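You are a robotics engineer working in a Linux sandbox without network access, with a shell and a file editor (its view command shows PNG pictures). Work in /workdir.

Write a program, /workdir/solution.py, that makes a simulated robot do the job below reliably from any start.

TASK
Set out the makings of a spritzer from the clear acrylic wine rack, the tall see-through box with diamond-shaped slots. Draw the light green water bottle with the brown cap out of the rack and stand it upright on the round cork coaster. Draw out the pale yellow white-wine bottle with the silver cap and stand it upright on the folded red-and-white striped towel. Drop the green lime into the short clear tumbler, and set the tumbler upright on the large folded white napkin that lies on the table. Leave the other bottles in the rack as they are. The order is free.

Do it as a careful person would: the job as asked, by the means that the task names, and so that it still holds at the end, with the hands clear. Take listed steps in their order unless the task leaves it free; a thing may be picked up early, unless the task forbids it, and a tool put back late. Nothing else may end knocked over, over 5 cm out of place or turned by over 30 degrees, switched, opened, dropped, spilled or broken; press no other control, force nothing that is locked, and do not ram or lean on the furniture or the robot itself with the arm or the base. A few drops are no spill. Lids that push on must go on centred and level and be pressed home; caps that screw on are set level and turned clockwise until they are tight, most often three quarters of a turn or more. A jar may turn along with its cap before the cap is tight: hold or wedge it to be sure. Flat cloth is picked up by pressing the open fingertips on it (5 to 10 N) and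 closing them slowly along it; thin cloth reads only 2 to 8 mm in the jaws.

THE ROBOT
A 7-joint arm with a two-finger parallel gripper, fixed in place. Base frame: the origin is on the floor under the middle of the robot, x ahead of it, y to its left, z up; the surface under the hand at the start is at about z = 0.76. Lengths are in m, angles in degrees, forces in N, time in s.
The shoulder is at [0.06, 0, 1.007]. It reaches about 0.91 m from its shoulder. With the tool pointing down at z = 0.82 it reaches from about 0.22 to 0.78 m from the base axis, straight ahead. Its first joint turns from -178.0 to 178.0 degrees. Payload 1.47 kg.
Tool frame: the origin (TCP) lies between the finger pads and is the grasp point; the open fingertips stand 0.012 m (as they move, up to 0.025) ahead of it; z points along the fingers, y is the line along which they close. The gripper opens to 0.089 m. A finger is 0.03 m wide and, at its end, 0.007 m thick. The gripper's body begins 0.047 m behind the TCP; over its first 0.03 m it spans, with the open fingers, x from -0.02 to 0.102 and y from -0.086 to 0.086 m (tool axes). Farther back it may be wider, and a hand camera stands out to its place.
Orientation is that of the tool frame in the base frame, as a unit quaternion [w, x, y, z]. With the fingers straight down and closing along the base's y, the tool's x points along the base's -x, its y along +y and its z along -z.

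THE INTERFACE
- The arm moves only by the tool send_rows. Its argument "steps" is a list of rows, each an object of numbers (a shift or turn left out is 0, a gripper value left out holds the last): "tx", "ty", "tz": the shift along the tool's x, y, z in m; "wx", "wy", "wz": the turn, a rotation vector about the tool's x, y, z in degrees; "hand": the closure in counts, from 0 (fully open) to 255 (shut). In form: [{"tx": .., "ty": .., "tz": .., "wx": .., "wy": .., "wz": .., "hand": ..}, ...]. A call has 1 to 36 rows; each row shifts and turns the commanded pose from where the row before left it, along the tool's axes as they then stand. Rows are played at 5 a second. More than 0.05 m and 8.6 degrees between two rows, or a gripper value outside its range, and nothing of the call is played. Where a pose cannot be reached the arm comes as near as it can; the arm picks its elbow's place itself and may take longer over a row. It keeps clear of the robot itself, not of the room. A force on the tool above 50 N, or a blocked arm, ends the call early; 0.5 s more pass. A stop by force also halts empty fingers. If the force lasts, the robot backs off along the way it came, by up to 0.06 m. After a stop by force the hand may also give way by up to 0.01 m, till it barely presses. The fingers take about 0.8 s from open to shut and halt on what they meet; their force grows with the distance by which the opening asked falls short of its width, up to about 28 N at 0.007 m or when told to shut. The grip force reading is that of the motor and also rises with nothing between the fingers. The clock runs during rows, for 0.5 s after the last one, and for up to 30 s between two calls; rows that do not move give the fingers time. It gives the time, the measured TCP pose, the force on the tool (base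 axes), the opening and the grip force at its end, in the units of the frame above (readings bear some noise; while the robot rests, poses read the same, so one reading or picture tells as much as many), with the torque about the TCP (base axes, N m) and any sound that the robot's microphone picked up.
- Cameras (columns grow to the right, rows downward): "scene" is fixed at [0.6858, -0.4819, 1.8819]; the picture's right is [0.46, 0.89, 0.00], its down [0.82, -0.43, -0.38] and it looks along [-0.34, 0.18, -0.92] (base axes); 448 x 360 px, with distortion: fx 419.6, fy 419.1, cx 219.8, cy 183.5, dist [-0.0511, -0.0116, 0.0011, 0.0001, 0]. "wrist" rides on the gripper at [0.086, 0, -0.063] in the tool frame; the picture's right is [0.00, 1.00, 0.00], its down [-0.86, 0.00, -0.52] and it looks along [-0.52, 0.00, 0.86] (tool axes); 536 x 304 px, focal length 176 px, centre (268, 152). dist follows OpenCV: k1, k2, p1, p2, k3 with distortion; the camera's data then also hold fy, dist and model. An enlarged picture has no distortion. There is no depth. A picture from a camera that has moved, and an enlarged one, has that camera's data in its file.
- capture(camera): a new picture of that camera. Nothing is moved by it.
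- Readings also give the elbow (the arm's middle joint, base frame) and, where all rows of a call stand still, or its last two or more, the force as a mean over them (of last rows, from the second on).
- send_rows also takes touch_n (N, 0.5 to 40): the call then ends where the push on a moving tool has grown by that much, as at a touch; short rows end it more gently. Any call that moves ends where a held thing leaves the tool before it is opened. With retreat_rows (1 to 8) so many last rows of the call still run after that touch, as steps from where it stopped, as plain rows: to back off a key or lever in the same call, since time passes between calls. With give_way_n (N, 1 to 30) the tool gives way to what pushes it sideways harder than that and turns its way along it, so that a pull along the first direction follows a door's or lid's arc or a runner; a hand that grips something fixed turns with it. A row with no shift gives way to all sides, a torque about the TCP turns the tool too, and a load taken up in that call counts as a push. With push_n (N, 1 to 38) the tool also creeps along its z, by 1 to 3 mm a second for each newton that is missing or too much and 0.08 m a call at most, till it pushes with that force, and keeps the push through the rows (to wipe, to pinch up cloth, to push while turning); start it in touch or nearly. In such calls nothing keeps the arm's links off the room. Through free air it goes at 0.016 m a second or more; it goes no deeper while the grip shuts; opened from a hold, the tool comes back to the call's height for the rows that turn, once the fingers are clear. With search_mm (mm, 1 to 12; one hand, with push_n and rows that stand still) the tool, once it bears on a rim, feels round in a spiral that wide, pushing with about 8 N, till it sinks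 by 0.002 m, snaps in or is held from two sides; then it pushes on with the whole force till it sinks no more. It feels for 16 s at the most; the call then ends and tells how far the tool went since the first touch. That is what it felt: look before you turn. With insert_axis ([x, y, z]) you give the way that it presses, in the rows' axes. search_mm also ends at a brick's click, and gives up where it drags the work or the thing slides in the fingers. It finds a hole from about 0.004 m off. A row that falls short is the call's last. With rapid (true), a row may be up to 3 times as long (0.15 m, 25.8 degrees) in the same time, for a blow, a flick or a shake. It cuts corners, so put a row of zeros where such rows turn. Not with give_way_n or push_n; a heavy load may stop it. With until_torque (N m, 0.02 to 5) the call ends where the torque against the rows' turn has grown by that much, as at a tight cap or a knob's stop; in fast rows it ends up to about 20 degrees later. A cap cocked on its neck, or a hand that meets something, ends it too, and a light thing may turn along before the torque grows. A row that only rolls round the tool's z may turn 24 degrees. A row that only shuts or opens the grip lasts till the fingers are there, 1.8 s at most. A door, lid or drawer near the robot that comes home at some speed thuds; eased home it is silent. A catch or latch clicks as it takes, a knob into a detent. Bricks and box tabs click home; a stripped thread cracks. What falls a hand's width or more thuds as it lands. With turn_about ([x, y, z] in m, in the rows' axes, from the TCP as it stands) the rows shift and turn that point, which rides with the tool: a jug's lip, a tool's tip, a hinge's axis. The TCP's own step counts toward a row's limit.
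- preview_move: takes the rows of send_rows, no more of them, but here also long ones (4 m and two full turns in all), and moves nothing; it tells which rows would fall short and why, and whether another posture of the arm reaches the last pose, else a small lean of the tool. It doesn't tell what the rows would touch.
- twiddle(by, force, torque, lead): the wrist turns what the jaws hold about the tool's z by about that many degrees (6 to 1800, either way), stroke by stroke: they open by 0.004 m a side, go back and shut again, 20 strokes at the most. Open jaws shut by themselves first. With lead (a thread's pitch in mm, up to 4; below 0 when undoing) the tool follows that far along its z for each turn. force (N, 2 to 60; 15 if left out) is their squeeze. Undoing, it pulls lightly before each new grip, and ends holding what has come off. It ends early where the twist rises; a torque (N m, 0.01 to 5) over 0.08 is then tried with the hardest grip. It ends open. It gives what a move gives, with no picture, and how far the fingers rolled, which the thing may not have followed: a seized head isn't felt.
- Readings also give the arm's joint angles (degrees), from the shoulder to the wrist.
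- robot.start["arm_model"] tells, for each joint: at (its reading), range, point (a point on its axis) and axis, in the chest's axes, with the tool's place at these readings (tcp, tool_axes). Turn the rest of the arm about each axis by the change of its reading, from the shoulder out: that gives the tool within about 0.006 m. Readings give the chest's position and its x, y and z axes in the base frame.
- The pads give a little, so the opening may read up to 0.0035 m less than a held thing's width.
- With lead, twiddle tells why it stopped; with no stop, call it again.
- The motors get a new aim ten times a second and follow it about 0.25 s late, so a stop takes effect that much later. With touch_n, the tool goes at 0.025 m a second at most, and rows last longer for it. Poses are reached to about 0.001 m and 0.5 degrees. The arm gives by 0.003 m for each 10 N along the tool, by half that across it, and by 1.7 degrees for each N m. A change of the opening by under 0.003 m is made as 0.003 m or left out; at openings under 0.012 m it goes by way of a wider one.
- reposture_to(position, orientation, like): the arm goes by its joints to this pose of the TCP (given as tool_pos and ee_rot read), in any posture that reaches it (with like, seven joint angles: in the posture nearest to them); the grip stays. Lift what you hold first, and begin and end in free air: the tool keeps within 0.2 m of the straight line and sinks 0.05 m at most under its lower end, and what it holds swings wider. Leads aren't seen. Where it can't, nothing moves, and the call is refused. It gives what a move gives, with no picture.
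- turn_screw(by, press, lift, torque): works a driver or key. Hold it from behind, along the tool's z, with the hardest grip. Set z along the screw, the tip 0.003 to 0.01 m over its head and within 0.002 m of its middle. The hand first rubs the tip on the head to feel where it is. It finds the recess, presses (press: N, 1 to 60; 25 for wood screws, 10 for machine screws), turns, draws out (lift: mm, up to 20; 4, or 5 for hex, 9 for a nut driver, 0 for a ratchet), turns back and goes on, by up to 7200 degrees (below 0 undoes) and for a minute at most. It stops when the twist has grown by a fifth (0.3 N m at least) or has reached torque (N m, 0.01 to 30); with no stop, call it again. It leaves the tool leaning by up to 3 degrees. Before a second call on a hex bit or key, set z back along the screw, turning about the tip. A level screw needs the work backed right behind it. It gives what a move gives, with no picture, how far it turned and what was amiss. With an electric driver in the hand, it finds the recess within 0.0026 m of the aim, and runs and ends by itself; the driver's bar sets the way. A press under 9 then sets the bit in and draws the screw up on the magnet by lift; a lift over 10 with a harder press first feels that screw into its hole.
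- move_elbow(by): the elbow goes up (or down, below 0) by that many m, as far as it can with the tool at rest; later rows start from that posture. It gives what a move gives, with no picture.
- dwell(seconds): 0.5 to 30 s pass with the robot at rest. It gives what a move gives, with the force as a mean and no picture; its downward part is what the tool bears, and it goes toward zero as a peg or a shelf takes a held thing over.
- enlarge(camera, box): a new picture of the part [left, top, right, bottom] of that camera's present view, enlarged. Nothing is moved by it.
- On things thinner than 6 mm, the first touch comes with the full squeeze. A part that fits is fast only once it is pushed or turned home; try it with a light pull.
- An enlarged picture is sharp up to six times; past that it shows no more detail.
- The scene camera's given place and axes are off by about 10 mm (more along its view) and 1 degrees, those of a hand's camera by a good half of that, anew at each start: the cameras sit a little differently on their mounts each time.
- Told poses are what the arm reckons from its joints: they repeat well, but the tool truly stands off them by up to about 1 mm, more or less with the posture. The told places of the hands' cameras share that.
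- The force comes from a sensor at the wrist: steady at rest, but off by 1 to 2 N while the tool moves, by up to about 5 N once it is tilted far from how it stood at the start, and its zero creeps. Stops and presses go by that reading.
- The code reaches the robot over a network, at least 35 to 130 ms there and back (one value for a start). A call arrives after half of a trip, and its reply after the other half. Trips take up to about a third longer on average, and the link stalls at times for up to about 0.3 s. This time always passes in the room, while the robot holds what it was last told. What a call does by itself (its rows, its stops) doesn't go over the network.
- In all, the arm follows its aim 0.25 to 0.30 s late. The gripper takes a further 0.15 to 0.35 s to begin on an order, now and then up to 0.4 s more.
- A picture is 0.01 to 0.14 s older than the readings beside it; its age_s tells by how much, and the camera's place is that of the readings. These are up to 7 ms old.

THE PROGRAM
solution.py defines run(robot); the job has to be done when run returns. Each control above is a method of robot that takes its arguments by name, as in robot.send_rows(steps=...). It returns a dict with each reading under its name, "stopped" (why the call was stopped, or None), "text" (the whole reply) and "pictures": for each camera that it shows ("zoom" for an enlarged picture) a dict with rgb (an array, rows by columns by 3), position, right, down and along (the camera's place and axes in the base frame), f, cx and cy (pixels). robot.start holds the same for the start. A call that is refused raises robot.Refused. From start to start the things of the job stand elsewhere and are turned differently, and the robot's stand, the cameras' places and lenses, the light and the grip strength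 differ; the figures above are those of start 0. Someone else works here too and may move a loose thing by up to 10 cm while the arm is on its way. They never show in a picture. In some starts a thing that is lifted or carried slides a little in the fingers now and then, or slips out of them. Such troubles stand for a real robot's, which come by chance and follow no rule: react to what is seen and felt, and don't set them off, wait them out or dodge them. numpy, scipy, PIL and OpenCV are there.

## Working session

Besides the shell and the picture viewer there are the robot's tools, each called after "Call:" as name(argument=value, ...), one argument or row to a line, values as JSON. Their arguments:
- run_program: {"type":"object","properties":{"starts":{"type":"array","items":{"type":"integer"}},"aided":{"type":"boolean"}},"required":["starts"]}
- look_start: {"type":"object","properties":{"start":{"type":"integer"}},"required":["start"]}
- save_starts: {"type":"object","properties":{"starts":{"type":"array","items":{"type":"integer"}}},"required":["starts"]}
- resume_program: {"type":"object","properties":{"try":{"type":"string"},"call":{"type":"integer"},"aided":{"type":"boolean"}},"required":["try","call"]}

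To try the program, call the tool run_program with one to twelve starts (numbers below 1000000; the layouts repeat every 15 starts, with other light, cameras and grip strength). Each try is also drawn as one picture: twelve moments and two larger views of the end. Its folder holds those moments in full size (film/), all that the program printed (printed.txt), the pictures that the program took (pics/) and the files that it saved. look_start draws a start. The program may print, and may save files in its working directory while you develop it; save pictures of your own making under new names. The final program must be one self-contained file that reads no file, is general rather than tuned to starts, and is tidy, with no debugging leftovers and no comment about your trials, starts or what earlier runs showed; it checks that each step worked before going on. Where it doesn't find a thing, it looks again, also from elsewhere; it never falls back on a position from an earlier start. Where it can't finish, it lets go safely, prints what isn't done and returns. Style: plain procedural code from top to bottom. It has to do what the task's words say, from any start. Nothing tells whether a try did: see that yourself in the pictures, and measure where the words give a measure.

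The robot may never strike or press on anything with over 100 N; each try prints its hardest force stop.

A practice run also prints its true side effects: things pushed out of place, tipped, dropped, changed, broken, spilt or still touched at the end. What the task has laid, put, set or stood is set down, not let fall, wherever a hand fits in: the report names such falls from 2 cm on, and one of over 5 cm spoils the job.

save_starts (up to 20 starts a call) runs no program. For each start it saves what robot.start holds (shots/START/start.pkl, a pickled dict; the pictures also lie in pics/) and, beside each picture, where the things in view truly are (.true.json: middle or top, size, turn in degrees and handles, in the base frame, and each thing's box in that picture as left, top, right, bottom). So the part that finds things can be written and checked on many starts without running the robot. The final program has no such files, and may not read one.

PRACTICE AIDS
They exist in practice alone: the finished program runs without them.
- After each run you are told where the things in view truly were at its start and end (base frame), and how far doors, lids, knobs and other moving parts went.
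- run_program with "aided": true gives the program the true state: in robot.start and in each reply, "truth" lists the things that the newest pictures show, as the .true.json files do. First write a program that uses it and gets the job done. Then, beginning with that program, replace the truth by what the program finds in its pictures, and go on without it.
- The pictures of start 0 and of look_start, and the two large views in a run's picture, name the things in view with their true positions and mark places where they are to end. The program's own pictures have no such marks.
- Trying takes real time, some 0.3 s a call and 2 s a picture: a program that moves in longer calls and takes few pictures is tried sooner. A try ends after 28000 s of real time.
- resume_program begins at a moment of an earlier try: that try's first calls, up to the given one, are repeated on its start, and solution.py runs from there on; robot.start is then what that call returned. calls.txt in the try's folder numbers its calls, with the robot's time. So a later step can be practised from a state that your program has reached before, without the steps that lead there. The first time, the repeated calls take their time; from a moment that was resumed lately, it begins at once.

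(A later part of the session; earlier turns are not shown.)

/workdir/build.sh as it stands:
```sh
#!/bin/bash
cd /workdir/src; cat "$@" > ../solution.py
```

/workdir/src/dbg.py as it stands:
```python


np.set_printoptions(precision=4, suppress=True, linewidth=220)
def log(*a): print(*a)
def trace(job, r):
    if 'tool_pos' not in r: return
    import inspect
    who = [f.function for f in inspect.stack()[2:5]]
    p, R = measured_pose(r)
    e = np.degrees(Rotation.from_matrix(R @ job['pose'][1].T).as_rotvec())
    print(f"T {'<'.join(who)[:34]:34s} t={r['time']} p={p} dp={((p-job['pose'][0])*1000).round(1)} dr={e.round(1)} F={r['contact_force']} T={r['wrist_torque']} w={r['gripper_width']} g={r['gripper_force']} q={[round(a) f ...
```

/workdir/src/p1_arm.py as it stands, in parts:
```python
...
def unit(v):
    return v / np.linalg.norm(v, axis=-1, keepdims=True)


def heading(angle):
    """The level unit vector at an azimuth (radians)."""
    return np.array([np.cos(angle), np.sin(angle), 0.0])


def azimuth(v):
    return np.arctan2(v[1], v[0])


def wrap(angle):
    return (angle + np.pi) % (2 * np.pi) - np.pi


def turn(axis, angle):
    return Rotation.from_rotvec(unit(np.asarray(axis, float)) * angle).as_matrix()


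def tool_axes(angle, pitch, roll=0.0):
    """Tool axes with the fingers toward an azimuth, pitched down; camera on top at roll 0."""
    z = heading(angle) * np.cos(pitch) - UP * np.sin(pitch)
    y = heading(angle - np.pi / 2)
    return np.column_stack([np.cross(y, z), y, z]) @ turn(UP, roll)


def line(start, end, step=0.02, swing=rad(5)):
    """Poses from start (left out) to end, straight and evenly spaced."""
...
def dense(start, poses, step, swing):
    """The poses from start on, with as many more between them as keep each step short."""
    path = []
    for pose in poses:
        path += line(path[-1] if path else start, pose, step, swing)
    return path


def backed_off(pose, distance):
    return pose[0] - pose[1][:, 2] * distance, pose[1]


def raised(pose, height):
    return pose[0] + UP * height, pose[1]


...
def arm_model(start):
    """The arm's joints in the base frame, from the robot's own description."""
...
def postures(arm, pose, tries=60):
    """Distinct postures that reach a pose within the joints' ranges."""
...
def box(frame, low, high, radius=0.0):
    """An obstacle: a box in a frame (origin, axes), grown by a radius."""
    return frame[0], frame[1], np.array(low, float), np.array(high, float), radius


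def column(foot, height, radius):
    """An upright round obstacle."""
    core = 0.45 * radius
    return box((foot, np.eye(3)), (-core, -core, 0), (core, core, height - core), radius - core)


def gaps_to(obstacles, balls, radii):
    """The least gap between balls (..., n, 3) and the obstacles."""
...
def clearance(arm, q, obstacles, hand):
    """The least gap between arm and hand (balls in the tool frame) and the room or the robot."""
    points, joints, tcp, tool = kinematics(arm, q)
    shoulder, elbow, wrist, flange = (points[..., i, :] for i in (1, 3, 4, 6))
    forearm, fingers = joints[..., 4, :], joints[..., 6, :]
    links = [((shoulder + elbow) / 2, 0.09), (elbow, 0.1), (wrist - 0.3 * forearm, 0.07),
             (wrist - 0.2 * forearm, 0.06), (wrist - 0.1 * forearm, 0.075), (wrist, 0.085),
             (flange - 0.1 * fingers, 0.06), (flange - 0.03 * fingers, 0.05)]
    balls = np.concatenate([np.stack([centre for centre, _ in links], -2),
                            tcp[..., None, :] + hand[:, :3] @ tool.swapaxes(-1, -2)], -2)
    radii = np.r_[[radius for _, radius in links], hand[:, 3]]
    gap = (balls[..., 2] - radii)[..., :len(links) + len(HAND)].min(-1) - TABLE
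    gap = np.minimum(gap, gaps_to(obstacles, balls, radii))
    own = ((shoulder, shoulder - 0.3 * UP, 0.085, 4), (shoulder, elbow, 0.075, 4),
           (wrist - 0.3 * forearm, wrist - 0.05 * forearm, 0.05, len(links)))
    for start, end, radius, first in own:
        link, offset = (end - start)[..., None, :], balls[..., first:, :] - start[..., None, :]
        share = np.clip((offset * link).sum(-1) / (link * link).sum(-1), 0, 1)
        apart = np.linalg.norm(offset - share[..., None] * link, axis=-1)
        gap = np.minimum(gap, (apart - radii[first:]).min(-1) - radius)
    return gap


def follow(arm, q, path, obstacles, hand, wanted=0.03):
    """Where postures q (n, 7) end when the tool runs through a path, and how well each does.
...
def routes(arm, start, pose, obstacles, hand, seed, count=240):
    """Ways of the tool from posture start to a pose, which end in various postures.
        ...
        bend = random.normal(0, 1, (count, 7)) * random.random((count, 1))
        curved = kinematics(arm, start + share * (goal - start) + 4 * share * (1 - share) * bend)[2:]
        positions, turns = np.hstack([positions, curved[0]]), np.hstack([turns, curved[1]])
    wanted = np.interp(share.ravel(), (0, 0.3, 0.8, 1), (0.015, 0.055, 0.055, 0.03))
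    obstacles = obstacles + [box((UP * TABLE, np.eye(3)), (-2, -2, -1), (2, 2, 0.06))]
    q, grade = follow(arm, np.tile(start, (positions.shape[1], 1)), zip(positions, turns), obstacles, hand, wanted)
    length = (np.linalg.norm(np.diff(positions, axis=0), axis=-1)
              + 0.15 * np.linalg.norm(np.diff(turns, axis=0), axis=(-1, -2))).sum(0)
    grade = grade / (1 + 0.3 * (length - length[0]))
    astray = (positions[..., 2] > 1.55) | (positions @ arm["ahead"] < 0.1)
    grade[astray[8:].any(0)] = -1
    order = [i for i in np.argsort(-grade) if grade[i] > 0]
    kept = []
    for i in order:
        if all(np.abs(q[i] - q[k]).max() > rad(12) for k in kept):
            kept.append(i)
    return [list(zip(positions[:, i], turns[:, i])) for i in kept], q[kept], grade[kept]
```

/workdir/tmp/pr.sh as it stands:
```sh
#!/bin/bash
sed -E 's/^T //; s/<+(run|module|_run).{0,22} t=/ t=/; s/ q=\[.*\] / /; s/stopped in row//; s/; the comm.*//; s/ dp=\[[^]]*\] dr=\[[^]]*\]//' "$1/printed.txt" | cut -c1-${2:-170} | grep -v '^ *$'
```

```bash
cd /workdir; cat > src/p0_head.py <<'E'
"""Set out the makings of a spritzer: two bottles from the rack, and a lime in a tumbler."""

import cv2
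import numpy as np
from scipy import ndimage
from scipy.optimize import least_squares, minimize
from scipy.spatial.transform import Rotation

rad = np.radians
UP = np.array([0.0, 0.0, 1.0])
TABLE = 0.76
ELBOW_STRETCHED = rad(28)
OPEN, SHUT, FULL_WIDTH = 0, 255, 0.089

# Sizes in m, weights in N. "width" is what the jaws should read when they hold the thing.
# For a bottle, "out" is how far it sticks out of the rack and "grip" where the pads take its
# neck, both measured from the top of the cap. "leeway" is how far off the middle a thing may stand.
THINGS = {
    "tumbler": {"height": 0.092, "radius": 0.04, "weight": 2.5, "width": (0.07, 0.084), "goal": "napkin"},
    "lime": {"height": 0.046, "radius": 0.03, "width": (0.038, 0.063), "goal": "tumbler"},
    "white-wine bottle": {"height": 0.305, "radius": 0.038, "weight": 12, "width": (0.026, 0.037),
                          "out": 0.106, "grip": 0.046, "goal": "towel"},
    "water bottle": {"height": 0.2835, "radius": 0.039, "weight": 10.5, "width": (0.027, 0.039),
                     "out": 0.098, "grip": 0.046, "goal": "coaster"},
    "napkin": {"height": 0.007, "radius": 0.083, "leeway": 0.02},
    "towel": {"height": 0.017, "radius": 0.08, "leeway": 0.02},
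    "coaster": {"height": 0.006, "radius": 0.05, "leeway": 0.01},
}
WINE, WATER = BOTTLES = "white-wine bottle", "water bottle"
CAP_RADIUS = 0.0158
SLOT_PITCH = 0.153
HOVER = 0.05

# The hand as balls (x, y, z, radius) in the tool frame: body, knuckles and camera; open fingers.
HAND = np.array([(0, 0, -0.125, 0.045), (0, 0.02, -0.09, 0.04), (0, -0.02, -0.09, 0.04),
                 (0, 0.06, -0.06, 0.026), (0, -0.06, -0.06, 0.026),
                 (0.086, 0, -0.068, 0.023), (0.06, 0, -0.11, 0.02), (-0.048, 0, -0.1, 0.022)])
OPEN_HAND = np.vstack([HAND, [(0, 0.053, -0.025, 0.017), (0, -0.053, -0.025, 0.017),
                              (0, 0.046, 0, 0.014), (0, -0.046, 0, 0.014)]])
MAST = np.array([-0.09, 0.165, 0.7])


class Setback(Exception):
    """A step went wrong or can't be carried out; the message says why."""
E
python - <<'E'
s=open('/workdir/src/p1_arm.py').read()
s=s.replace('''    own = ((shoulder, shoulder - 0.3 * UP, 0.085, 4), (shoulder, elbow, 0.075, 4),
           (wrist - 0.3 * forearm, wrist - 0.05 * forearm, 0.05, len(links)))
''','''    own = ((MAST, MAST + 1.3 * UP, 0.02, 0), (shoulder, shoulder - 0.3 * UP, 0.085, 4),
           (shoulder, elbow, 0.075, 4), (wrist - 0.3 * forearm, wrist - 0.05 * forearm, 0.05, len(links)))
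''')
s=s.replace("gap = np.minimum(gap, (apart - radii[first:]).min(-1) - radius)","gap = np.minimum(gap, 2 * ((apart - radii[first:]).min(-1) - radius))")
s=s.replace("    grade = grade / (1 + 0.3 * (length - length[0]))\n","    grade = np.minimum(1, grade / 0.7) / (1 + 0.4 * (length - length[0]))\n")
s=s.replace('''    path = []
    for pose in poses:
        path += line(path[-1] if path else start, pose, step, swing)
    return path
''','''    path = []
    for pose, following in zip(poses, poses[1:] + [None]):
        last = path[-1] if path else start
        if following is None or len(line(last, following, step, swing)) > 1:
            path += line(last, pose, step, swing)
    return path
''').replace("The poses from start on, with as many more between them as keep each step short.","The path from start through the poses, in as many steps as keep each of them short.")
open('/workdir/src/p1_arm.py','w').write(s)
E
cat > src/p2_move.py <<'E'


# ---------------------------------------------------------------- moving

def measured_pose(reply):
    w, x, y, z = reply["ee_rot"]
    return np.array(reply["tool_pos"]), Rotation.from_quat([x, y, z, w]).as_matrix()


def note(job, reply, aim):
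    """Keep the newest readings and the pose that the next rows start from."""
    pose = measured_pose(reply)
    adrift = np.linalg.norm(pose[0] - aim[0]) > 0.003 or np.linalg.norm(pose[1] - aim[1]) > 0.05
    job["reply"], job["q"] = reply, rad(reply["joint angles"])
    job["pose"] = pose if reply["stopped"] or adrift else aim
    trace(job, reply)
    return reply["stopped"]


def run_path(job, path, **options):
    """Send the poses as rows. Returns why the robot stopped early, or None."""
    for first in range(0, len(path), 36):
        (position, axes), rows = job["pose"], []
        for pose in path[first:first + 36]:
            spin = Rotation.from_matrix(axes.T @ pose[1]).as_rotvec(degrees=True)
            values = [*(axes.T @ (pose[0] - position)), *spin]
            rows.append(dict(zip(("tx", "ty", "tz", "wx", "wy", "wz"), map(float, values))))
            position, axes = pose
        stopped = note(job, job["robot"].send_rows(steps=rows, **options), (position, axes))
        if stopped:
            return stopped
    return None


def move(job, pose, step=0.015, **options):
    return run_path(job, line(job["pose"], pose, step), **options)


def set_jaws(job, closure):
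    """Drive the jaws and return their opening."""
    note(job, job["robot"].send_rows(steps=[{"hand": int(closure)}]), job["pose"])
    return job["reply"]["gripper_width"]


def loosen(job, by):
    """Open the jaws a little wider than they stand."""
    set_jaws(job, max(OPEN, SHUT * (1 - (job["reply"]["gripper_width"] + by) / FULL_WIDTH)))


def rest(job):
    """Stand still for a moment and return the mean upward force on the tool."""
    note(job, job["robot"].send_rows(steps=[{}] * 3), job["pose"])
    return job["reply"]["contact_force"][2]


def travel(job, way):
    """Run the empty hand along a way through free air, and make sure that it arrives."""
    stopped = run_path(job, dense(job["pose"], way, 0.035, rad(7)))
    if stopped or np.linalg.norm(job["pose"][0] - way[-1][0]) > 0.006:
        raise Setback("the arm didn't get where it was sent")


def carry_along(job, path, step=0.02, swing=rad(5)):
    """Run a path with a thing in the jaws, and go on where it has merely shifted in them."""
    for _ in range(10):
        stopped = run_path(job, dense(job["pose"], path, step, swing))
        if job["reply"]["gripper_width"] < THINGS[job["held"]]["width"][0] - 0.008:
            name, job["held"] = job["held"], None
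            raise Setback(f"the {name} slipped out of the jaws")
        if not stopped:
            return
        if "left the tool" not in stopped:
            break
        apart = [np.linalg.norm(p - job["pose"][0]) + 0.1 * np.linalg.norm(r - job["pose"][1]) for p, r in path]
        path = path[int(np.argmin(apart)):]
    raise Setback(f"the arm was stopped while it carried the {job['held']}")
E
cat > src/p4_plan.py <<'E'


# ---------------------------------------------------------------- the room

def bottle_shape(name, top, along):
    """Obstacles for a bottle with the top of its cap at top and its foot in the direction along."""
    bottle, across = THINGS[name], unit(np.cross(along, UP + [0.01, 0, 0]))
    frame = top, np.column_stack([along, across, np.cross(along, across)])
    return [box(frame, (0.01, 0, 0), (0.1, 0, 0), 0.018),
            box(frame, (0.125, 0, 0), (bottle["height"] - 0.02, 0, 0), bottle["radius"])]


def room_obstacles(job, *leave_out):
    """What the arm has to keep clear of, as far as it is known by now.

    The rack's frame has its origin on the rack's face, midway between the two bottles' slots, and
    its axes point into the rack, to the left and up."""
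    obstacles = []
    if "rack" in job:
        rack, low_slot = job["rack"], -SLOT_PITCH / 2
        obstacles += [box(rack, (0, -1, -1), (1, 1, 1)),                          # rack
                      box(rack, (-0.03, -1, -1), (1, 1, -0.28)),                  # books under it
                      box(rack, (-0.095, 0.2, -1), (1, 1, 1)),                    # shelf
                      box(rack, (-0.225, 0.36, -1), (-0.185, 0.46, -0.345)),      # brush
                      box(rack, (-0.135, -1, -1), (1, -0.3, -0.13)),              # wine glasses
                      box(rack, (-0.22, -1, -1), (1, -0.45, -0.33)),              # tray
                      box(rack, (-0.097, low_slot, -0.149), (0, low_slot, -0.149), 0.018),
                      box(rack, (-0.078, 0, -0.228), (0, 0, -0.228), 0.018)]      # other bottles
    for name, seen in job["seen"].items():
        if name in leave_out:
            continue
        if name in BOTTLES:
            obstacles += bottle_shape(name, seen["at"], seen["along"])
        elif name in ("tumbler", "lime"):
            obstacles.append(column(seen["at"], THINGS[name]["height"], THINGS[name]["radius"]))
    return obstacles


def free_spot(job, name):
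    """Where a thing's foot is to go: the middle of its goal, or a little off it if that is tight."""
    thing, goal = THINGS[name], THINGS[name]["goal"]
    middle = job["seen"][goal]["at"] + UP * THINGS[goal]["height"]
    if name == "lime":
        return job["seen"][goal]["at"] + UP * 0.065
    shifts = np.array([heading(a) * r for r in (0, 0.5, 1) for a in rad(np.arange(0, 360, 30))])
    spots = middle + shifts * THINGS[goal]["leeway"]
    obstacles = room_obstacles(job, name, "lime")
    if goal != "coaster":
        obstacles.append(column(job["seen"]["coaster"]["at"], 0.3, 0.08))
    if goal != "towel":
        towel = job["seen"]["towel"]
        obstacles.append(box((towel["at"], turn(UP, towel["angle"])), (-0.06, -0.06, 0), (0.06, 0.06, 0.1)))
    heights = np.linspace(0.03, thing["height"] * 0.6 + 0.02, 5)
    gaps = gaps_to(obstacles, spots[:, None] + heights[:, None] * UP, thing["radius"])
    return spots[np.argmax(np.minimum(gaps, 0.03) - 0.3 * np.linalg.norm(spots - middle, axis=1))]


# ---------------------------------------------------------------- grips
# A grip tells the tool's "pose" on the thing, the pose "ready" before it, the "lift" that follows,
# the balls of the loaded "hand", the TCP's place "over" the thing's foot once it is upright, and
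# a "merit" from 0 to 1.

def neck_grip(name, top, along, beside, slant):
    """The tool's pose at a bottle's neck, slanted toward beside, with the camera behind the cap."""
    z = along * np.cos(slant) + beside * np.sin(slant)
    x = beside * np.cos(slant) - along * np.sin(slant)
    return top + along * THINGS[name]["grip"] - z * 0.003, np.column_stack([x, np.cross(z, x), z])


def draw_path(job, name, side, slant):
    """Poses that draw a bottle out of its slot and swing it upright.

    The jaws can't bear a level bottle by its neck. So the foot slides along the slot while the
    neck rises as far as the slot allows, and it leaves the rack only when the bottle is steep."""
    length, radius, top = THINGS[name]["height"], THINGS[name]["radius"], job["seen"][name]["at"]
    into, left = job["rack"][1].T[:2]
    out = (job["rack"][0] - top) @ into
    face = top + into * out - UP * radius * np.sqrt(2)
    depths = np.minimum([length - out, 0.165, 0.1, 0.06, 0.04, 0.03, 0.02, 0.012], length - out)
    tilts = rad([0, 3, 10, 18.5, 26.5, 32.5, 39, 45])
    path = []
    for share in np.linspace(0, 7, 25)[1:]:
        depth, tilt = np.interp(share, range(8), depths), np.interp(share, range(8), tilts)
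        foot = face + into * depth + UP * (radius * np.sqrt(1 + np.cos(tilt) ** 2) + 0.003)
        along = into * np.cos(tilt) - UP * np.sin(tilt)
        position, axes = neck_grip(name, foot - along * length, along, side * left, slant)
        path.append((position, turn(left, -rad(3.5) * min(1, tilt / rad(35))) @ axes))
    position, axes = path[-1]
    for share in np.linspace(0, 1, 17)[1:]:
        path.append((position - into * 0.19 * share - UP * 0.09 * share ** 2,
                     turn(left, rad(48.5) * share) @ axes))
    return path


def bottle_grips(job, name):
    """Grips on a bottle's neck: from either side if it lies in the rack, from all round if it stands."""
    bottle, top, along = THINGS[name], job["seen"][name]["at"], job["seen"][name]["along"]
    standing, grips = along[2] < -0.9, []
    options = [(rad(a), 38, 1) for a in range(0, 360, 30)] if standing else \
        [(side, slant, merit) for slant, merit in ((38, 1), (38, 0.99), (33, 0.7), (44, 0.6)) for side in (1, -1)]
    for side, slant, merit in options:
        beside = heading(side) if standing else side * np.cross(UP, along)
        pose = neck_grip(name, top, along, beside, rad(slant))
        body = np.linspace(0.14, bottle["height"] - 0.025, 4)[:, None] - bottle["grip"]
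        grips.append({"pose": pose, "ready": (pose[0] - along * 0.1 - beside * 0.015, pose[1]),
                      "lift": line(pose, raised(pose, HOVER)) if standing else draw_path(job, name, side, rad(slant)),
                      "hand": np.vstack([HAND, np.hstack([body * (along @ pose[1]), [[bottle["radius"]]] * 4])]),
                      "over": bottle["height"] - bottle["grip"], "merit": merit})
    return grips


def tumbler_grips(job, name):
    """Grips across the tumbler just under its rim."""
    foot, grips = job["seen"][name]["at"], []
    for pitch, merit in ((70, 1), (88, 0.9), (55, 0.85), (42, 0.6)):
        for swing in (0, 25, -25, 50, -50, 80, -80):
            axes = tool_axes(azimuth(foot) + rad(swing), rad(pitch))
            pose = foot + UP * 0.073, axes
            grips.append({"pose": pose, "ready": backed_off(pose, 0.11), "lift": line(pose, raised(pose, 0.07)),
                          "hand": np.vstack([HAND, [*(-0.03 * UP @ axes), 0.048]]),
                          "over": 0.073, "merit": merit * (1 - abs(swing) / 400)})
    return grips


def lime_grips(job, name):
    """Fingertip grips on the lime, best across its short axis. The lift turns the tool straight down."""
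    foot, angle, grips = job["seen"][name]["at"], job["seen"][name]["angle"], []
    inward = -unit(foot * [1, 1, 0]) * max(0, np.hypot(*foot[:2]) - 0.6)
    for pitch, merit in ((90, 1), (72, 0.95), (55, 0.8)):
        for skew in rad(np.arange(0, 360, 22.5)):
            axes = tool_axes(angle + skew, rad(pitch))
            pose = foot + UP * 0.024 - axes[:, 2] * 0.01, axes
            above = pose[0] + UP * 0.06 + inward / 3, axes
            lift = line(pose, above) + line(above, (pose[0] + UP * 0.14 + inward, tool_axes(angle + skew, rad(90))))
            grips.append({"pose": pose, "ready": backed_off(pose, 0.12), "lift": lift,
                          "hand": np.vstack([HAND, (0, 0, 0.01, 0.03)]),
                          "over": 0.034, "merit": merit * (1 - 0.6 * abs(np.sin(skew)))})
    return grips


def possible_grips(job, name):
    return (bottle_grips if name in BOTTLES else tumbler_grips if name == "tumbler" else lime_grips)(job, name)


# ---------------------------------------------------------------- planning

def go(job, pose):
    """Take the empty hand to a pose by a free way."""
    for seed in range(4):
        ways = routes(job["arm"], job["q"], pose, room_obstacles(job), OPEN_HAND, seed)[0]
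        if ways:
            return travel(job, ways[0])
    raise Setback("the arm finds no free way")


def carry_path(job, start, position, swing, bulge):
    """Poses round the shoulder from start to position, turning about the vertical by swing.

    swing and bulge (of the arc's radius) may be arrays of one length: one path for each."""
    centre = job["arm"]["point"][0] * [1, 1, 0]
    first, last = start[0] - centre, position - centre
    sweep = wrap(azimuth(last) - azimuth(first))
    path = []
    for time in np.linspace(0, 1, 31)[1:]:
        share = (time + time * time * (3 - 2 * time)) / 2
        radius = np.hypot(*first[:2]) * (1 - share) + np.hypot(*last[:2]) * share
        radius = radius + np.asarray(bulge)[..., None] * np.sin(np.pi * share)
        height = first[2] + (last[2] - first[2]) * share ** 2
        spin = Rotation.from_rotvec(np.asarray(swing)[..., None] * UP * share).as_matrix()
        path.append((centre + heading(azimuth(first) + sweep * share) * radius + UP * height, spin @ start[1]))
    return path


def plan_carry(job, name, grip, q, start):
    """How well each of the postures q can carry a thing from start to its goal and let go of it.

    Also returns the best path for each, which ends a little above the goal."""
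    arm, obstacles = job["arm"], room_obstacles(job, name, THINGS[name]["goal"])
    end = free_spot(job, name) + UP * grip["over"]
    options = [(swing, bulge) for swing in rad(np.arange(-180, 181, 20)) for bulge in (0, -0.12, 0.1)]
    swing, bulge = np.tile(options, (len(q), 1)).T
    path = carry_path(job, start, end + UP * HOVER, swing, bulge)
    axes = path[-1][1]
    down = [(end + UP * HOVER * share, axes) for share in (0.6, 0.3, 0)]
    away = [(end - axes[:, :, 2] * distance, axes) for distance in (0, 0.025, 0.05, 0.075)]
    q, carried = follow(arm, np.repeat(q, len(options), 0), path + down, obstacles, grip["hand"])
    grade = np.minimum(carried, follow(arm, q, away, obstacles, OPEN_HAND)[1])
    grade = (grade * (1 - 0.05 * np.abs(swing) - 0.5 * np.abs(bulge))).reshape(-1, len(options))
    return grade.max(1), [carry_path(job, start, end + UP * HOVER, *options[i]) for i in grade.argmax(1)]


def plan_fetch(job, name):
    """Choose the grip, and the way to it, with which a thing's whole journey goes best."""
    arm, obstacles = job["arm"], room_obstacles(job, name)
    grips = possible_grips(job, name)
    promise = []
    for grip in grips:
        q = postures(arm, grip["pose"], tries=24)
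        promise.append(grip["merit"] * follow(arm, q, [grip["pose"]], obstacles, OPEN_HAND)[1].max() if len(q) else 0)
    best = 0, None, None
    for index in np.argsort(promise)[::-1][:12]:
        grip = grips[index]
        if best[0] >= min(0.6, promise[index]):
            break
        job["seed"] += 1
        ways, q, grade = routes(arm, job["q"], grip["ready"], room_obstacles(job), OPEN_HAND, job["seed"])
        if not ways:
            continue
        q, reached = follow(arm, q, line(grip["ready"], grip["pose"]), obstacles, OPEN_HAND)
        q, lifted = follow(arm, q, grip["lift"], obstacles, HAND)
        grade = np.minimum(np.minimum(reached, lifted), 1.3 * grade)
        keep = [i for i in np.argsort(-grade)[:6] if grade[i] * grip["merit"] > best[0]]
        if keep:
            carried = plan_carry(job, name, grip, q[keep], grip["lift"][-1])[0]
            values = np.minimum(grade[keep], carried) * grip["merit"]
            if values.max() > best[0]:
                best = values.max(), index, ways[keep[values.argmax()]]
    if best[0] <= 0:
        raise Setback(f"the arm has no way to take the {name} to the {THINGS[name]['goal']}")
    log('plan', name, '%.2f' % best[0], best[1], 'promise %.2f' % max(promise), 'seed', job['seed'])
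    return best[1:]
E
cat > src/p5_steps.py <<'E'


# ---------------------------------------------------------------- handling

def pick_up(job, name):
    """Go to a thing, look at it closely, grip it and lift it. Returns the grip."""
    for _ in range(4):
        planned = job["seen"][name]["at"]
        index, way = plan_fetch(job, name)
        chosen = possible_grips(job, name)[index]
        travel(job, way)
        if not look_again(job, name):
            search(job, name)
        elif np.linalg.norm(job["seen"][name]["at"] - planned) < 0.02:
            break
    else:
        raise Setback(f"the {name} doesn't stay where it is seen")
    grip = min(possible_grips(job, name), key=lambda grip: np.linalg.norm(grip["pose"][1] - chosen["pose"][1]))
    along = job["seen"][name]["along"] if name in BOTTLES else grip["pose"][1][:, 2]
    before, planned = (grip["pose"][0] - along * 0.075, grip["pose"][1]), job["seen"][name]["at"]
    move(job, before)
    if not look_again(job, name) or np.linalg.norm(job["seen"][name]["at"] - planned) > 0.012:
        raise Setback(f"the {name} was moved")
    grip = min(possible_grips(job, name), key=lambda grip: np.linalg.norm(grip["pose"][1] - chosen["pose"][1]))
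    before = grip["pose"][0] - along * 0.065, grip["pose"][1]
    touched = run_path(job, [before] + line(before, grip["pose"], 0.005), touch_n=4)
    narrowest, widest = THINGS[name]["width"]
    if (touched and np.linalg.norm(job["pose"][0] - grip["pose"][0]) > 0.005) \
            or not narrowest < set_jaws(job, SHUT) < widest:
        set_jaws(job, OPEN)
        move(job, before)
        raise Setback(f"the jaws missed the {name}")
    job["held"] = name
    carry_along(job, grip["lift"], 0.01, rad(2.5))
    return grip


def bring(job, name, grip):
    """Carry the held thing to a little above its goal, looking again at the goal on the way."""
    goal = THINGS[name]["goal"]
    for _ in range(4):
        planned = job["seen"][goal]["at"]
        grades, paths = plan_carry(job, name, grip, job["q"][None], job["pose"])
        log('carry', grades)
        if grades[0] <= 0:
            raise Setback(f"the arm has no way to take the {name} to the {goal}")
        path = paths[0]
        last = max([i for i, pose in enumerate(path) if in_sight(job, pose, goal)], default=len(path) - 1)
        carry_along(job, path[:last + 1])
        look_again(job, goal)
        if np.linalg.norm(job["seen"][goal]["at"] - planned) < 0.012:
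            end = free_spot(job, name) + UP * (grip["over"] + HOVER), path[-1][1]
            return carry_along(job, path[last + 1:-1] + [end])
    raise Setback(f"the {goal} doesn't stay where it is seen")


def set_down(job, depth):
    """Lower the held thing till it stands, hand its weight over, let go and back off."""
    name = job["held"]
    hanging, lowest = rest(job), raised(job["pose"], -depth)
    while job["pose"][0][2] > lowest[0][2] + 0.002 and move(job, lowest, 0.003, touch_n=3):
        for _ in range(8):
            pressed = rest(job) - hanging
            if pressed > THINGS[name]["weight"]:
                return let_go(job)
            move(job, raised(job["pose"], -0.0012 - 0.00015 * (THINGS[name]["weight"] - pressed)))
    raise Setback(f"the {name} met nothing to stand on")


def let_go(job):
    """Open gently, sink if a cap still hangs on a pad, open fully and back off."""
    name, standing = job["held"], job["reply"]["contact_force"][2]
    position, axes = job["pose"]
    loosen(job, 0.008)
    for _ in range(3):
        if name in BOTTLES and job["reply"]["contact_force"][2] < standing - 4:
            move(job, raised(job["pose"], -0.005))
    set_jaws(job, OPEN)
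    job["held"] = None
    if name in BOTTLES:
        job["seen"][name] = {"at": position + axes[:, 2] * 0.003 + UP * 0.04, "along": -UP}
    else:
        job["seen"][name] = {"at": position * [1, 1, 0] + UP * TABLE, "angle": 0.0}
    move(job, backed_off(job["pose"], 0.08))


def drop_lime(job):
    """Lower the lime into the tumbler's mouth as far as the fingers fit, and let it fall."""
    above = job["pose"]
    move(job, raised(above, -HOVER - 0.03), 0.003, touch_n=2.5)
    log('lime drop z', job["pose"][0][2] - job["seen"]["tumbler"]["at"][2])
    move(job, raised(job["pose"], 0.003))
    loosen(job, 0.005)
    job["held"], job["seen"]["lime"] = None, dict(job["seen"]["tumbler"])
    move(job, raised(above, 0.03))
    set_jaws(job, OPEN)


def deliver(job, name):
    grip = pick_up(job, name)
    bring(job, name, grip)
    if name == "lime":
        drop_lime(job)
    else:
        set_down(job, HOVER + 0.02)
    look_again(job, name)


def run(robot):
    job = {"robot": robot, "arm": arm_model(robot.start), "seen": {}, "held": None, "seed": 0}
    note(job, robot.start, measured_pose(robot.start))
    try:
        survey(job)
        for name in ("tumbler", "lime", WINE, WATER):
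            for _ in range(3):
                try:
                    deliver(job, name)
                    break
                except Setback as trouble:
                    print('SETBACK', trouble)
                    set_jaws(job, OPEN)
        final_views(job)
    finally:
        dump()
E
cat > src/see_aided.py <<'E'

import pickle
DATA=[]
TN={'tumbler':'tumbler','lime':'lime',WINE:'white wine bottle',WATER:'mineral water bottle','napkin':'folded napkin','towel':'folded tea towel','coaster':'coaster'}
TRUE={}
def dump():
    pickle.dump(DATA,open('data.pkl','wb')); print(' '*1500)
def snap(job,tag,box=None,camera='wrist'):
    r=job['robot'].enlarge(camera=camera,box=box) if box else job['robot'].capture(camera=camera)
    for t in r['truth']: TRUE[t['name']]=t
    DATA.append({'tag':tag,'pic':list(r['pictures'].values())[0],'pose':measured_pose(job['reply']),'truth':dict(TRUE),'now':[t['name'] for t in r['truth']],'w':job['reply']['gripper_width'],'held':job['held']})
def from_truth(job,name):
    t=TRUE[TN[name]];c=np.array(t['centre'])
    if name in BOTTLES:
        if t['tilt']>45:
            into=heading(rad(t['yaw']-90)); job['seen'][name]={'at':c-into*(0.1535 if name==WINE else 0.144)-UP*0.001,'along':into}
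        else: job['seen'][name]={'at':c+UP*(0.1535 if name==WINE else 0.144),'along':-UP}
    else:
        job['seen'][name]={'at':np.r_[c[:2],t['foot_top_z'][0] if name=='tumbler' else TABLE],'angle':rad(t['yaw'])}
    log('   true',name,c,t['tilt'],t['yaw'],t['foot_top_z'])
VIEWS=[(-22,0.5,1.15,-22,65),(0,0.5,1.2,0,62),(22,0.5,1.15,22,65),(15,0.55,1.3,5,28),(-15,0.55,1.3,-5,28)]
def survey(job):
    A=azimuth(job['arm']['ahead'])
    for t in job['robot'].start['truth']: TRUE[t['name']]=t
    for da,r,z,dh,pitch in VIEWS:
        go(job,(heading(A+rad(da))*r+UP*z,tool_axes(A+rad(dh),rad(pitch))))
        snap(job,'table' if pitch>45 else 'rack')
        if pitch<45: snap(job,'rackzoom',[134,0,402,152])
    for n in TN: from_truth(job,n)
    into=job['seen'][WINE]['along']
    job['rack']=(sum(job['seen'][b]['at']+into*THINGS[b]['out'] for b in BOTTLES)/2,np.column_stack([into,np.cross(UP,into),UP]))
def final_views(job):
    A=azimuth(job['arm']['ahead'])
    for da,r,z,dh,pitch in [(-20,0.5,1.25,-20,65),(15,0.5,1.25,15,65)]:
        go(job,(heading(A+rad(da))*r+UP*z,tool_axes(A+rad(dh),rad(pitch))))
        snap(job,'final')
def look_again(job,name):
    snap(job,'again '+name); from_truth(job,name); return True
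def search(job,name): pass
def in_sight(job,pose,goal):
    if job['held'] not in BOTTLES: return True
    v=(job['seen'][goal]['at']-pose[0])*[1,1,0]; d=np.linalg.norm(v)
    return 0.14<d<0.3 and v@unit(pose[1][:,2]*[1,1,0])>-0.03
E
./build.sh p0_head.py p1_arm.py p2_move.py p4_plan.py p5_steps.py dbg.py see_aided.py; python -c "import ast;ast.parse(open('solution.py').read())"
```

```text
(no output)
```

Call:
run_program(
  starts=[1],
  aided=true,
)

```text
start 1: the program ran to its end; ended at 197 s after 98 calls; force stops 0; side effects: lime broken; tumbler was dropped, not set down; picture: runs/014_start1/film.png
truly, at the start (base frame, m): mineral water bottle middle [0.613, -0.725, 1.128], turned 45.0 degrees; coaster middle [0.199, -0.44, 0.763], turned -27.0 degrees; lime middle [0.722, -0.319, 0.783], turned -72.0 degrees; tumbler middle [0.634, -0.423, 0.806], turned 25.0 degrees; folded napkin middle [0.401, -0.271, 0.763], turned 160.0 degrees; white wine bottle middle [0.722, -0.618, 1.128], turned 45.0 degrees; folded tea towel middle [0.232, -0.659, 0.768], turned -135.0 degrees
truly, at the end (base frame, m): mineral water bottle middle [0.194, -0.433, 0.906], turned 45.0 degrees; coaster middle [0.201, -0.441, 0.763], turned -27.0 degrees; lime middle [0.445, -0.212, 0.798], turned -53.0 degrees; tumbler middle [0.451, -0.207, 0.812], turned 33.0 degrees; folded napkin middle [0.402, -0.27, 0.763], turned 160.0 degrees; white wine bottle middle [0.237, -0.657, 0.923], turned -18.0 degrees; folded tea towel middle [0.231, -0.66, 0.766], turned -135.0 degrees; screw cap middle [0.194, -0.432, 1.04], turned 45.0 degrees; screw cap middle [0.237, -0.657, 1.068], turned -18.0 degrees
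  -0.2 -2.1] dr=[-0.2  0.3 -0.1] F=[-0.8, 1.2, 3.0] T=[0.1, 0.1, -0.03] w=0.0416 g=0.6 q=[50, 27, -115, 131, -16, 49, 80]  
T set_jaws<let_go<set_down           t=189.3 p=[ 0.1993 -0.4388  1.0041] dp=[ 0.  -0.1 -1.9] dr=[-0.5 -0.3  0.5] F=[-0.5, 0.9, 2.8] T=[0.0, -0.03, -0.02] w=0.0888 g=0.0 q=[50, 27, -115, 131, -16, 48, 80]  
T run_path<move<let_go               t=191.1 p=[ 0.2336 -0.4048  1.065 ] dp=[0. 0. 0.] dr=[0. 0. 0.] F=[0.3, 0.1, -0.1] T=[-0.01, 0.03, -0.02] w=0.0888 g=0.0 q=[59, 32, -120, 124, -10, 61, 76]  
   true water bottle [ 0.194 -0.433  0.906] 0 45.0 [0.766, 1.046]
T run_path<travel<go                 t=194.4 p=[ 0.1683 -0.4713  1.25  ] dp=[ 0.5 -0.3  0. ] dr=[-0.2  0.1 -0.1] F=[0.3, -0.1, -0.1] T=[0.01, 0.02, -0.02] w=0.0888 g=0.0 q=[68, 14, -154, 92, 12, 76, -14]  
T run_path<travel<go                 t=197.2 p=[ 0.4078 -0.2891  1.2493] dp=[ 0.2  0.5 -0.7] dr=[ 0.   0.1 -0. ] F=[0.2, -0.1, 0.0] T=[0.0, 0.01, 0.0] w=0.0888 g=0.1 q=[82, 26, -142, 96, 26, 81, -22]
```

```bash
cd /workdir; tmp/pr.sh runs/014_start1 150
```

```text
run<<module> t=0.0 p=[ 0.0709 -0.4229  1.0657] F=[0.0, 0.0, 0.0] T=[0.0, 0.0, 0.0] w=0.0888 g=0.0  
run_path<travel<go                 t=4.8 p=[ 0.1508 -0.4767  1.1497] F=[0.1, -0.1, 0.0] T=[0.01, 0.0, 0.0] w=0.0888 g=0.0  
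run_path<travel<go                 t=6.9 p=[ 0.318  -0.3859  1.2   ] F=[-0.9, -0.7, -0.2] T=[0.06, -0.12, 0.06] w=0.0888 g=0.2  
run_path<travel<go                 t=9.1 p=[ 0.4397 -0.2385  1.1497] F=[-0.2, 0.0, 0.0] T=[0.01, -0.04, 0.02] w=0.0888 g=0.1  
run_path<travel<go                 t=16.9 p=[ 0.4485 -0.3196  1.3007] F=[-0.1, 0.0, 0.1] T=[-0.01, -0.01, 0.01] w=0.0888 g=0.1  
run_path<travel<go                 t=19.8 p=[ 0.2286 -0.5004  1.2989] F=[0.0, -0.1, -0.1] T=[-0.01, -0.02, 0.01] w=0.0888 g=0.1  
   true tumbler [ 0.634 -0.423  0.806] 0 25.0 [0.76, 0.852]
   true lime [ 0.722 -0.319  0.783] 0 -72.0 [0.76, 0.806]
   true white-wine bottle [ 0.722 -0.618  1.128] 90 45.0 [1.089, 1.166]
   true water bottle [ 0.613 -0.725  1.128] 91 45.0 [1.087, 1.168]
   true napkin [ 0.401 -0.271  0.763] 0 160.0 [0.76, 0.767]
   true towel [ 0.232 -0.659  0.768] 0 -135.0 [0.76, 0.777]
   true coaster [ 0.199 -0.44   0.763] 0 -27.0 [0.76, 0.766]
plan tumbler 0.94 2 promise 0.94 seed 1
run_path<travel<pick_up            t=25.6 p=[ 0.6138 -0.3914  0.9351] F=[-0.1, 0.0, 0.0] T=[-0.01, -0.01, 0.0] w=0.0888 g=0.0  
   true tumbler [ 0.634 -0.423  0.806] 0 25.0 [0.76, 0.852]
run_path<move<pick_up              t=26.9 p=[ 0.6205 -0.4022  0.9041] F=[-0.1, -0.6, 0.3] T=[0.08, -0.02, 0.02] w=0.0888 g=0.1  
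   true tumbler [ 0.634 -0.423  0.806] 0 25.0 [0.76, 0.852]
run_path<pick_up<deliver           t=30.7 p=[ 0.6333 -0.4236  0.8326] F=[-0.1, 0.0, 0.1] T=[0.01, -0.02, 0.01] w=0.0888 g=0.1  
set_jaws<pick_up<deliver           t=32.3 p=[ 0.6332 -0.4231  0.8331] F=[-1.1, 0.5, 0.0] T=[0.0, -0.02, 0.0] w=0.0788 g=27.6  
run_path<carry_along<pick_up       t=34.5 p=[ 0.6333 -0.4236  0.9025] F=[0.1, -0.2, -2.7] T=[0.03, 0.0, -0.01] w=0.0788 g=27.5  
carry [1.]
run_path<carry_along<bring         t=39.5 p=[ 0.4004 -0.2715  0.89  ] F=[-0.2, -0.1, -3.0] T=[0.01, -0.04, 0.01] w=0.0788 g=27.7  
   true napkin [ 0.401 -0.271  0.763] 0 160.0 [0.76, 0.767]
run_path<carry_along<bring         t=40.3 p=[ 0.4009 -0.2716  0.89  ] F=[0.0, -0.1, -2.8] T=[0.0, -0.01, 0.0] w=0.0788 g=28.0  
rest<set_down<deliver              t=41.5 p=[ 0.4009 -0.2716  0.89  ] F=[0.1, -0.1, -2.9] T=[0.0, -0.01, 0.0] w=0.0788 g=28.2  
run_path<move<set_down             t=45.9 p=[ 0.4008 -0.2715  0.8399] F=[-0.1, -0.1, -2.4] T=[0.02, -0.01, 0.0] w=0.0788 g=27.1  19: the force on the 
rest<set_down<deliver              t=47.0 p=[ 0.4011 -0.2716  0.8401] F=[-0.1, -0.2, -2.5] T=[0.04, -0.02, 0.0] w=0.0788 g=27.9  
run_path<move<set_down             t=47.8 p=[ 0.4013 -0.271   0.8397] F=[-0.6, -0.2, 0.7] T=[-0.06, -0.06, -0.02] w=0.0788 g=28.3  
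rest<set_down<deliver              t=48.9 p=[ 0.401  -0.2707  0.8396] F=[-0.2, -0.9, 1.5] T=[-0.03, -0.09, -0.02] w=0.0788 g=27.6  
set_jaws<loosen<let_go             t=50.5 p=[ 0.4008 -0.2704  0.8398] F=[0.1, -0.1, 0.0] T=[0.01, 0.01, 0.0] w=0.0867 g=0.0  
set_jaws<let_go<set_down           t=51.3 p=[ 0.4007 -0.2704  0.8397] F=[0.0, -0.2, 0.1] T=[0.03, -0.01, 0.01] w=0.0867 g=0.1  
run_path<move<let_go               t=53.0 p=[ 0.3866 -0.2479  0.9132] F=[-0.1, 0.0, -0.1] T=[0.0, -0.02, 0.0] w=0.0867 g=0.0  
   true tumbler [ 0.401 -0.271  0.812] 0 24.0 [0.766, 0.858]
plan lime 0.61 32 promise 0.61 seed 2
run_path<travel<pick_up            t=57.5 p=[ 0.6987 -0.248   0.8908] F=[-0.3, -0.1, 0.2] T=[0.03, -0.04, 0.02] w=0.0867 g=0.1  
   true lime [ 0.722 -0.319  0.783] 0 -72.0 [0.76, 0.806]
run_path<move<pick_up              t=58.9 p=[ 0.7069 -0.2733  0.8547] F=[0.1, -0.1, 0.1] T=[0.01, -0.01, 0.0] w=0.0867 g=0.0  
   true lime [ 0.722 -0.319  0.783] 0 -72.0 [0.76, 0.806]
run_path<pick_up<deliver           t=62.7 p=[ 0.7197 -0.3135  0.7929] F=[-0.1, 0.0, -0.1] T=[-0.01, -0.03, 0.02] w=0.0867 g=0.1  
set_jaws<pick_up<deliver           t=64.8 p=[ 0.7197 -0.3136  0.7934] F=[-0.2, 0.2, 0.0] T=[-0.02, -0.03, 0.02] w=0.0435 g=26.0  
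run_path<carry_along<pick_up       t=70.7 p=[ 0.5467 -0.236   0.9332] F=[-0.1, 0.2, -0.6] T=[-0.03, -0.03, -0.01] w=0.0435 g=26.3  
carry [1.]
run_path<carry_along<bring         t=73.1 p=[ 0.4    -0.2702  0.915 ] F=[-0.2, 0.1, -0.5] T=[-0.02, -0.03, 0.0] w=0.0435 g=26.6  
   true tumbler [ 0.401 -0.271  0.812] 0 24.0 [0.766, 0.858]
run_path<carry_along<bring         t=73.9 p=[ 0.4004 -0.2701  0.9151] F=[-0.2, 0.3, -0.6] T=[-0.05, -0.03, 0.0] w=0.0435 g=26.4  
run_path<move<drop_lime            t=78.3 p=[ 0.4003 -0.271   0.8631] F=[-0.8, 0.4, -0.7] T=[-0.02, -0.02, 0.01] w=0.0432 g=25.4  19: the force on the
lime drop z 0.09709999999999996
run_path<move<drop_lime            t=79.1 p=[ 0.4005 -0.2709  0.8662] F=[-0.1, 0.1, -0.5] T=[-0.01, -0.03, -0.01] w=0.0432 g=25.7  
set_jaws<loosen<drop_lime          t=80.8 p=[ 0.4003 -0.2702  0.8656] F=[-0.4, -0.5, -1.6] T=[-0.11, -0.03, -0.03] w=0.0473 g=0.0  
run_path<move<drop_lime            t=82.5 p=[ 0.4002 -0.2702  0.9437] F=[-0.3, 0.0, -3.3] T=[0.0, -0.04, 0.0] w=0.0473 g=0.1  
set_jaws<drop_lime<deliver         t=84.5 p=[ 0.4007 -0.2702  0.9454] F=[-0.1, 0.3, 0.0] T=[-0.04, -0.01, 0.0] w=0.0888 g=0.3  
   true lime [ 0.445 -0.212  0.798] 99 -53.0 [0.767, 0.83]
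plan white-wine bottle 0.58 4 promise 0.58 seed 3
run_path<travel<pick_up            t=92.9 p=[ 0.5236 -0.5057  1.1997] F=[0.2, 0.5, -0.2] T=[-0.03, -0.05, -0.06] w=0.0888 g=0.1  
run_path<travel<pick_up            t=94.3 p=[ 0.5607 -0.481   1.1266] F=[0.3, 0.9, -0.7] T=[-0.05, -0.1, -0.14] w=0.0888 g=0.0  
   true white-wine bottle [ 0.722 -0.618  1.128] 90 45.0 [1.089, 1.166]
run_path<move<pick_up              t=95.3 p=[ 0.5886 -0.4891  1.1267] F=[-0.1, 0.4, -0.4] T=[-0.04, -0.08, -0.07] w=0.0888 g=0.1  
   true white-wine bottle [ 0.722 -0.618  1.128] 90 45.0 [1.089, 1.166]
run_path<pick_up<deliver           t=98.9 p=[ 0.642  -0.5406  1.1267] F=[0.0, 0.7, -0.3] T=[-0.03, -0.05, -0.1] w=0.0888 g=0.1  
set_jaws<pick_up<deliver           t=100.7 p=[ 0.642  -0.5407  1.1273] F=[0.1, 0.6, 1.1] T=[-0.07, -0.08, -0.09] w=0.0289 g=28.1  
run_path<carry_along<pick_up       t=108.6 p=[ 0.5635 -0.4617  1.3046] F=[-0.3, 0.2, -11.6] T=[0.87, 0.91, -0.06] w=0.03 g=27.6  
run_path<carry_along<pick_up       t=115.9 p=[ 0.4318 -0.3311  1.2222] F=[-0.1, 0.0, -12.1] T=[-0.04, -0.06, -0.02] w=0.0284 g=27.8  
carry [0.9476]
run_path<carry_along<bring         t=122.3 p=[ 0.2334 -0.6587  1.0843] F=[0.1, 0.4, -11.2] T=[-0.06, 0.04, -0.03] w=0.0284 g=28.7  
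   true towel [ 0.232 -0.659  0.768] 0 -135.0 [0.76, 0.777]
run_path<carry_along<bring         t=123.1 p=[ 0.2327 -0.6589  1.084 ] F=[-0.1, 0.3, -11.6] T=[-0.05, 0.03, -0.03] w=0.0284 g=28.0  
rest<set_down<deliver              t=124.3 p=[ 0.2327 -0.6589  1.084 ] F=[-0.1, 0.4, -11.6] T=[-0.06, 0.03, -0.04] w=0.0284 g=28.0  
run_path<move<set_down             t=128.0 p=[ 0.2325 -0.6587  1.0432] F=[0.3, 0.7, -9.5] T=[-0.05, -0.01, -0.02] w=0.0284 g=28.0  16: the force on th
rest<set_down<deliver              t=129.2 p=[ 0.2324 -0.6587  1.0432] F=[0.1, 0.7, -9.3] T=[-0.08, 0.0, -0.03] w=0.0284 g=27.3  
run_path<move<set_down             t=129.9 p=[ 0.2322 -0.658   1.043 ] F=[0.4, 0.7, -6.3] T=[-0.12, 0.0, -0.02] w=0.0284 g=27.4  
rest<set_down<deliver              t=131.1 p=[ 0.2319 -0.6579  1.043 ] F=[0.6, 0.6, -4.3] T=[-0.13, -0.02, -0.01] w=0.0284 g=27.8  
run_path<move<set_down             t=131.9 p=[ 0.2324 -0.658   1.0429] F=[0.5, 1.2, 0.4] T=[-0.09, 0.07, -0.03] w=0.0284 g=28.2  
rest<set_down<deliver              t=133.0 p=[ 0.2321 -0.6577  1.0424] F=[0.8, 0.8, 0.9] T=[-0.14, 0.03, -0.02] w=0.0284 g=28.0  
set_jaws<loosen<let_go             t=136.1 p=[ 0.2303 -0.6585  1.0434] F=[-0.3, 1.3, 0.6] T=[-0.04, 0.03, 0.0] w=0.0365 g=0.5  
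set_jaws<let_go<set_down           t=137.6 p=[ 0.231  -0.6588  1.0429] F=[-0.1, 0.3, 0.2] T=[-0.05, 0.0, -0.03] w=0.0888 g=0.0  
run_path<move<let_go               t=139.4 p=[ 0.1911 -0.6473  1.1059] F=[0.4, 0.2, 0.2] T=[-0.01, 0.04, -0.03] w=0.0883 g=0.1  
   true white-wine bottle [ 0.237 -0.657  0.923] 0 -18.0 [0.772, 1.074]
plan water bottle 0.99 3 promise 1.00 seed 5
run_path<travel<pick_up            t=148.4 p=[ 0.4733 -0.5921  1.1274] F=[0.4, 0.1, 0.2] T=[0.02, 0.01, -0.05] w=0.0888 g=0.0  
run_path<travel<pick_up            t=149.8 p=[ 0.4823 -0.5716  1.125 ] F=[0.4, 0.4, -0.3] T=[-0.05, -0.02, -0.05] w=0.0888 g=0.0  
   true water bottle [ 0.613 -0.725  1.128] 91 45.0 [1.087, 1.168]
run_path<move<pick_up              t=150.9 p=[ 0.4894 -0.6002  1.1256] F=[0.6, -0.4, 0.4] T=[0.04, 0.0, -0.06] w=0.0888 g=0.1  
   true water bottle [ 0.613 -0.725  1.128] 91 45.0 [1.087, 1.168]
run_path<pick_up<deliver           t=154.5 p=[ 0.5421 -0.6526  1.1256] F=[0.5, 0.2, -0.1] T=[-0.03, -0.01, -0.08] w=0.0888 g=0.1  
set_jaws<pick_up<deliver           t=156.2 p=[ 0.5418 -0.6523  1.1268] F=[-0.9, 0.9, 2.7] T=[0.03, 0.01, -0.08] w=0.0335 g=27.8  
run_path<carry_along<pick_up       t=164.0 p=[ 0.4523 -0.5607  1.2878] F=[0.7, 0.1, -10.3] T=[0.79, 0.74, -0.02] w=0.0324 g=27.7  
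run_path<carry_along<pick_up       t=170.2 p=[ 0.3363 -0.4468  1.2049] F=[0.7, 0.3, -10.5] T=[-0.03, 0.03, -0.03] w=0.0327 g=27.9  
carry [1.]
run_path<carry_along<bring         t=173.4 p=[ 0.1985 -0.4389  1.0534] F=[0.2, 0.1, -10.8] T=[-0.05, 0.01, -0.02] w=0.0327 g=28.5  
   true coaster [ 0.199 -0.44   0.763] 0 -27.0 [0.76, 0.766]
run_path<carry_along<bring         t=174.2 p=[ 0.1987 -0.4388  1.0535] F=[0.4, 0.0, -10.7] T=[-0.03, 0.01, -0.03] w=0.0327 g=27.8  
rest<set_down<deliver              t=175.4 p=[ 0.1987 -0.4388  1.0534] F=[0.4, -0.1, -10.6] T=[-0.03, 0.0, -0.03] w=0.0327 g=28.0  
run_path<move<set_down             t=179.2 p=[ 0.1986 -0.4383  1.0114] F=[0.6, 0.1, -9.8] T=[-0.07, -0.04, -0.02] w=0.0327 g=27.8  16: the force on th
rest<set_down<deliver              t=180.3 p=[ 0.1982 -0.4388  1.0115] F=[0.4, 0.2, -10.6] T=[-0.06, -0.01, -0.01] w=0.0327 g=28.4  
run_path<move<set_down             t=181.1 p=[ 0.1991 -0.4388  1.0112] F=[-0.4, 0.9, -3.4] T=[0.03, 0.11, -0.03] w=0.0327 g=28.4  
rest<set_down<deliver              t=182.3 p=[ 0.1992 -0.4385  1.0111] F=[-0.1, 0.5, -1.3] T=[-0.12, 0.04, -0.03] w=0.0327 g=28.2  
run_path<move<set_down             t=183.0 p=[ 0.1993 -0.4387  1.011 ] F=[-0.4, 0.7, 1.7] T=[-0.1, 0.02, -0.02] w=0.0327 g=27.7  
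rest<set_down<deliver              t=184.2 p=[ 0.1992 -0.4385  1.0109] F=[-0.3, 0.6, 2.5] T=[-0.11, -0.02, -0.03] w=0.0327 g=27.8  
set_jaws<loosen<let_go             t=187.0 p=[ 0.1994 -0.4373  1.01  ] F=[-0.3, 0.7, -4.1] T=[0.05, 0.09, -0.04] w=0.0408 g=0.0  
run_path<move<let_go               t=187.8 p=[ 0.1983 -0.4389  1.0039] F=[-0.8, 1.2, 3.0] T=[0.1, 0.1, -0.03] w=0.0416 g=0.6  
set_jaws<let_go<set_down           t=189.3 p=[ 0.1993 -0.4388  1.0041] F=[-0.5, 0.9, 2.8] T=[0.0, -0.03, -0.02] w=0.0888 g=0.0  
run_path<move<let_go               t=191.1 p=[ 0.2336 -0.4048  1.065 ] F=[0.3, 0.1, -0.1] T=[-0.01, 0.03, -0.02] w=0.0888 g=0.0  
   true water bottle [ 0.194 -0.433  0.906] 0 45.0 [0.766, 1.046]
run_path<travel<go                 t=194.4 p=[ 0.1683 -0.4713  1.25  ] F=[0.3, -0.1, -0.1] T=[0.01, 0.02, -0.02] w=0.0888 g=0.0  
run_path<travel<go                 t=197.2 p=[ 0.4078 -0.2891  1.2493] F=[0.2, -0.1, 0.0] T=[0.0, 0.01, 0.0] w=0.0888 g=0.1  
```

```bash
cd /workdir; ls runs/014_start1/pics | grep png | tr '\n' ' '; grep -n "" runs/014_start1/calls.txt | sed -n 28,52p | cut -c1-100
```

```text
000_scene.png 000_wrist.png 002_wrist.png 005_wrist.png 007_wrist.png 010_wrist.png 011_zoom.png 013_wrist.png 014_zoom.png 017_wrist.png 019_wrist.png 026_wrist.png 038_wrist.png 041_wrist.png 043_wrist.png 050_wrist.png 059_wrist.png 063_wrist.png 065_wrist.png 075_wrist.png 089_wrist.png 093_wrist.png 095_wrist.png 103_wrist.png 118_wrist.png 120_wrist.png 122_wrist.png 28:28 50.5 s send_rows
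29:29 51.3 s send_rows
30:30 53.0 s send_rows
31:31 53.1 s capture
32:32 57.5 s send_rows
33:33 57.5 s capture
34:34 58.9 s send_rows
35:35 58.9 s capture
36:36 62.7 s send_rows
37:37 64.8 s send_rows
38:38 70.7 s send_rows
39:39 73.1 s send_rows
40:40 73.1 s capture
41:41 73.9 s send_rows
42:42 78.3 s send_rows
43:43 79.1 s send_rows
44:44 80.8 s send_rows
45:45 82.5 s send_rows
46:46 84.5 s send_rows
47:47 84.5 s capture
48:48 92.9 s send_rows
49:49 94.3 s send_rows
50:50 94.3 s capture
51:51 95.3 s send_rows
52:52 95.4 s capture
```

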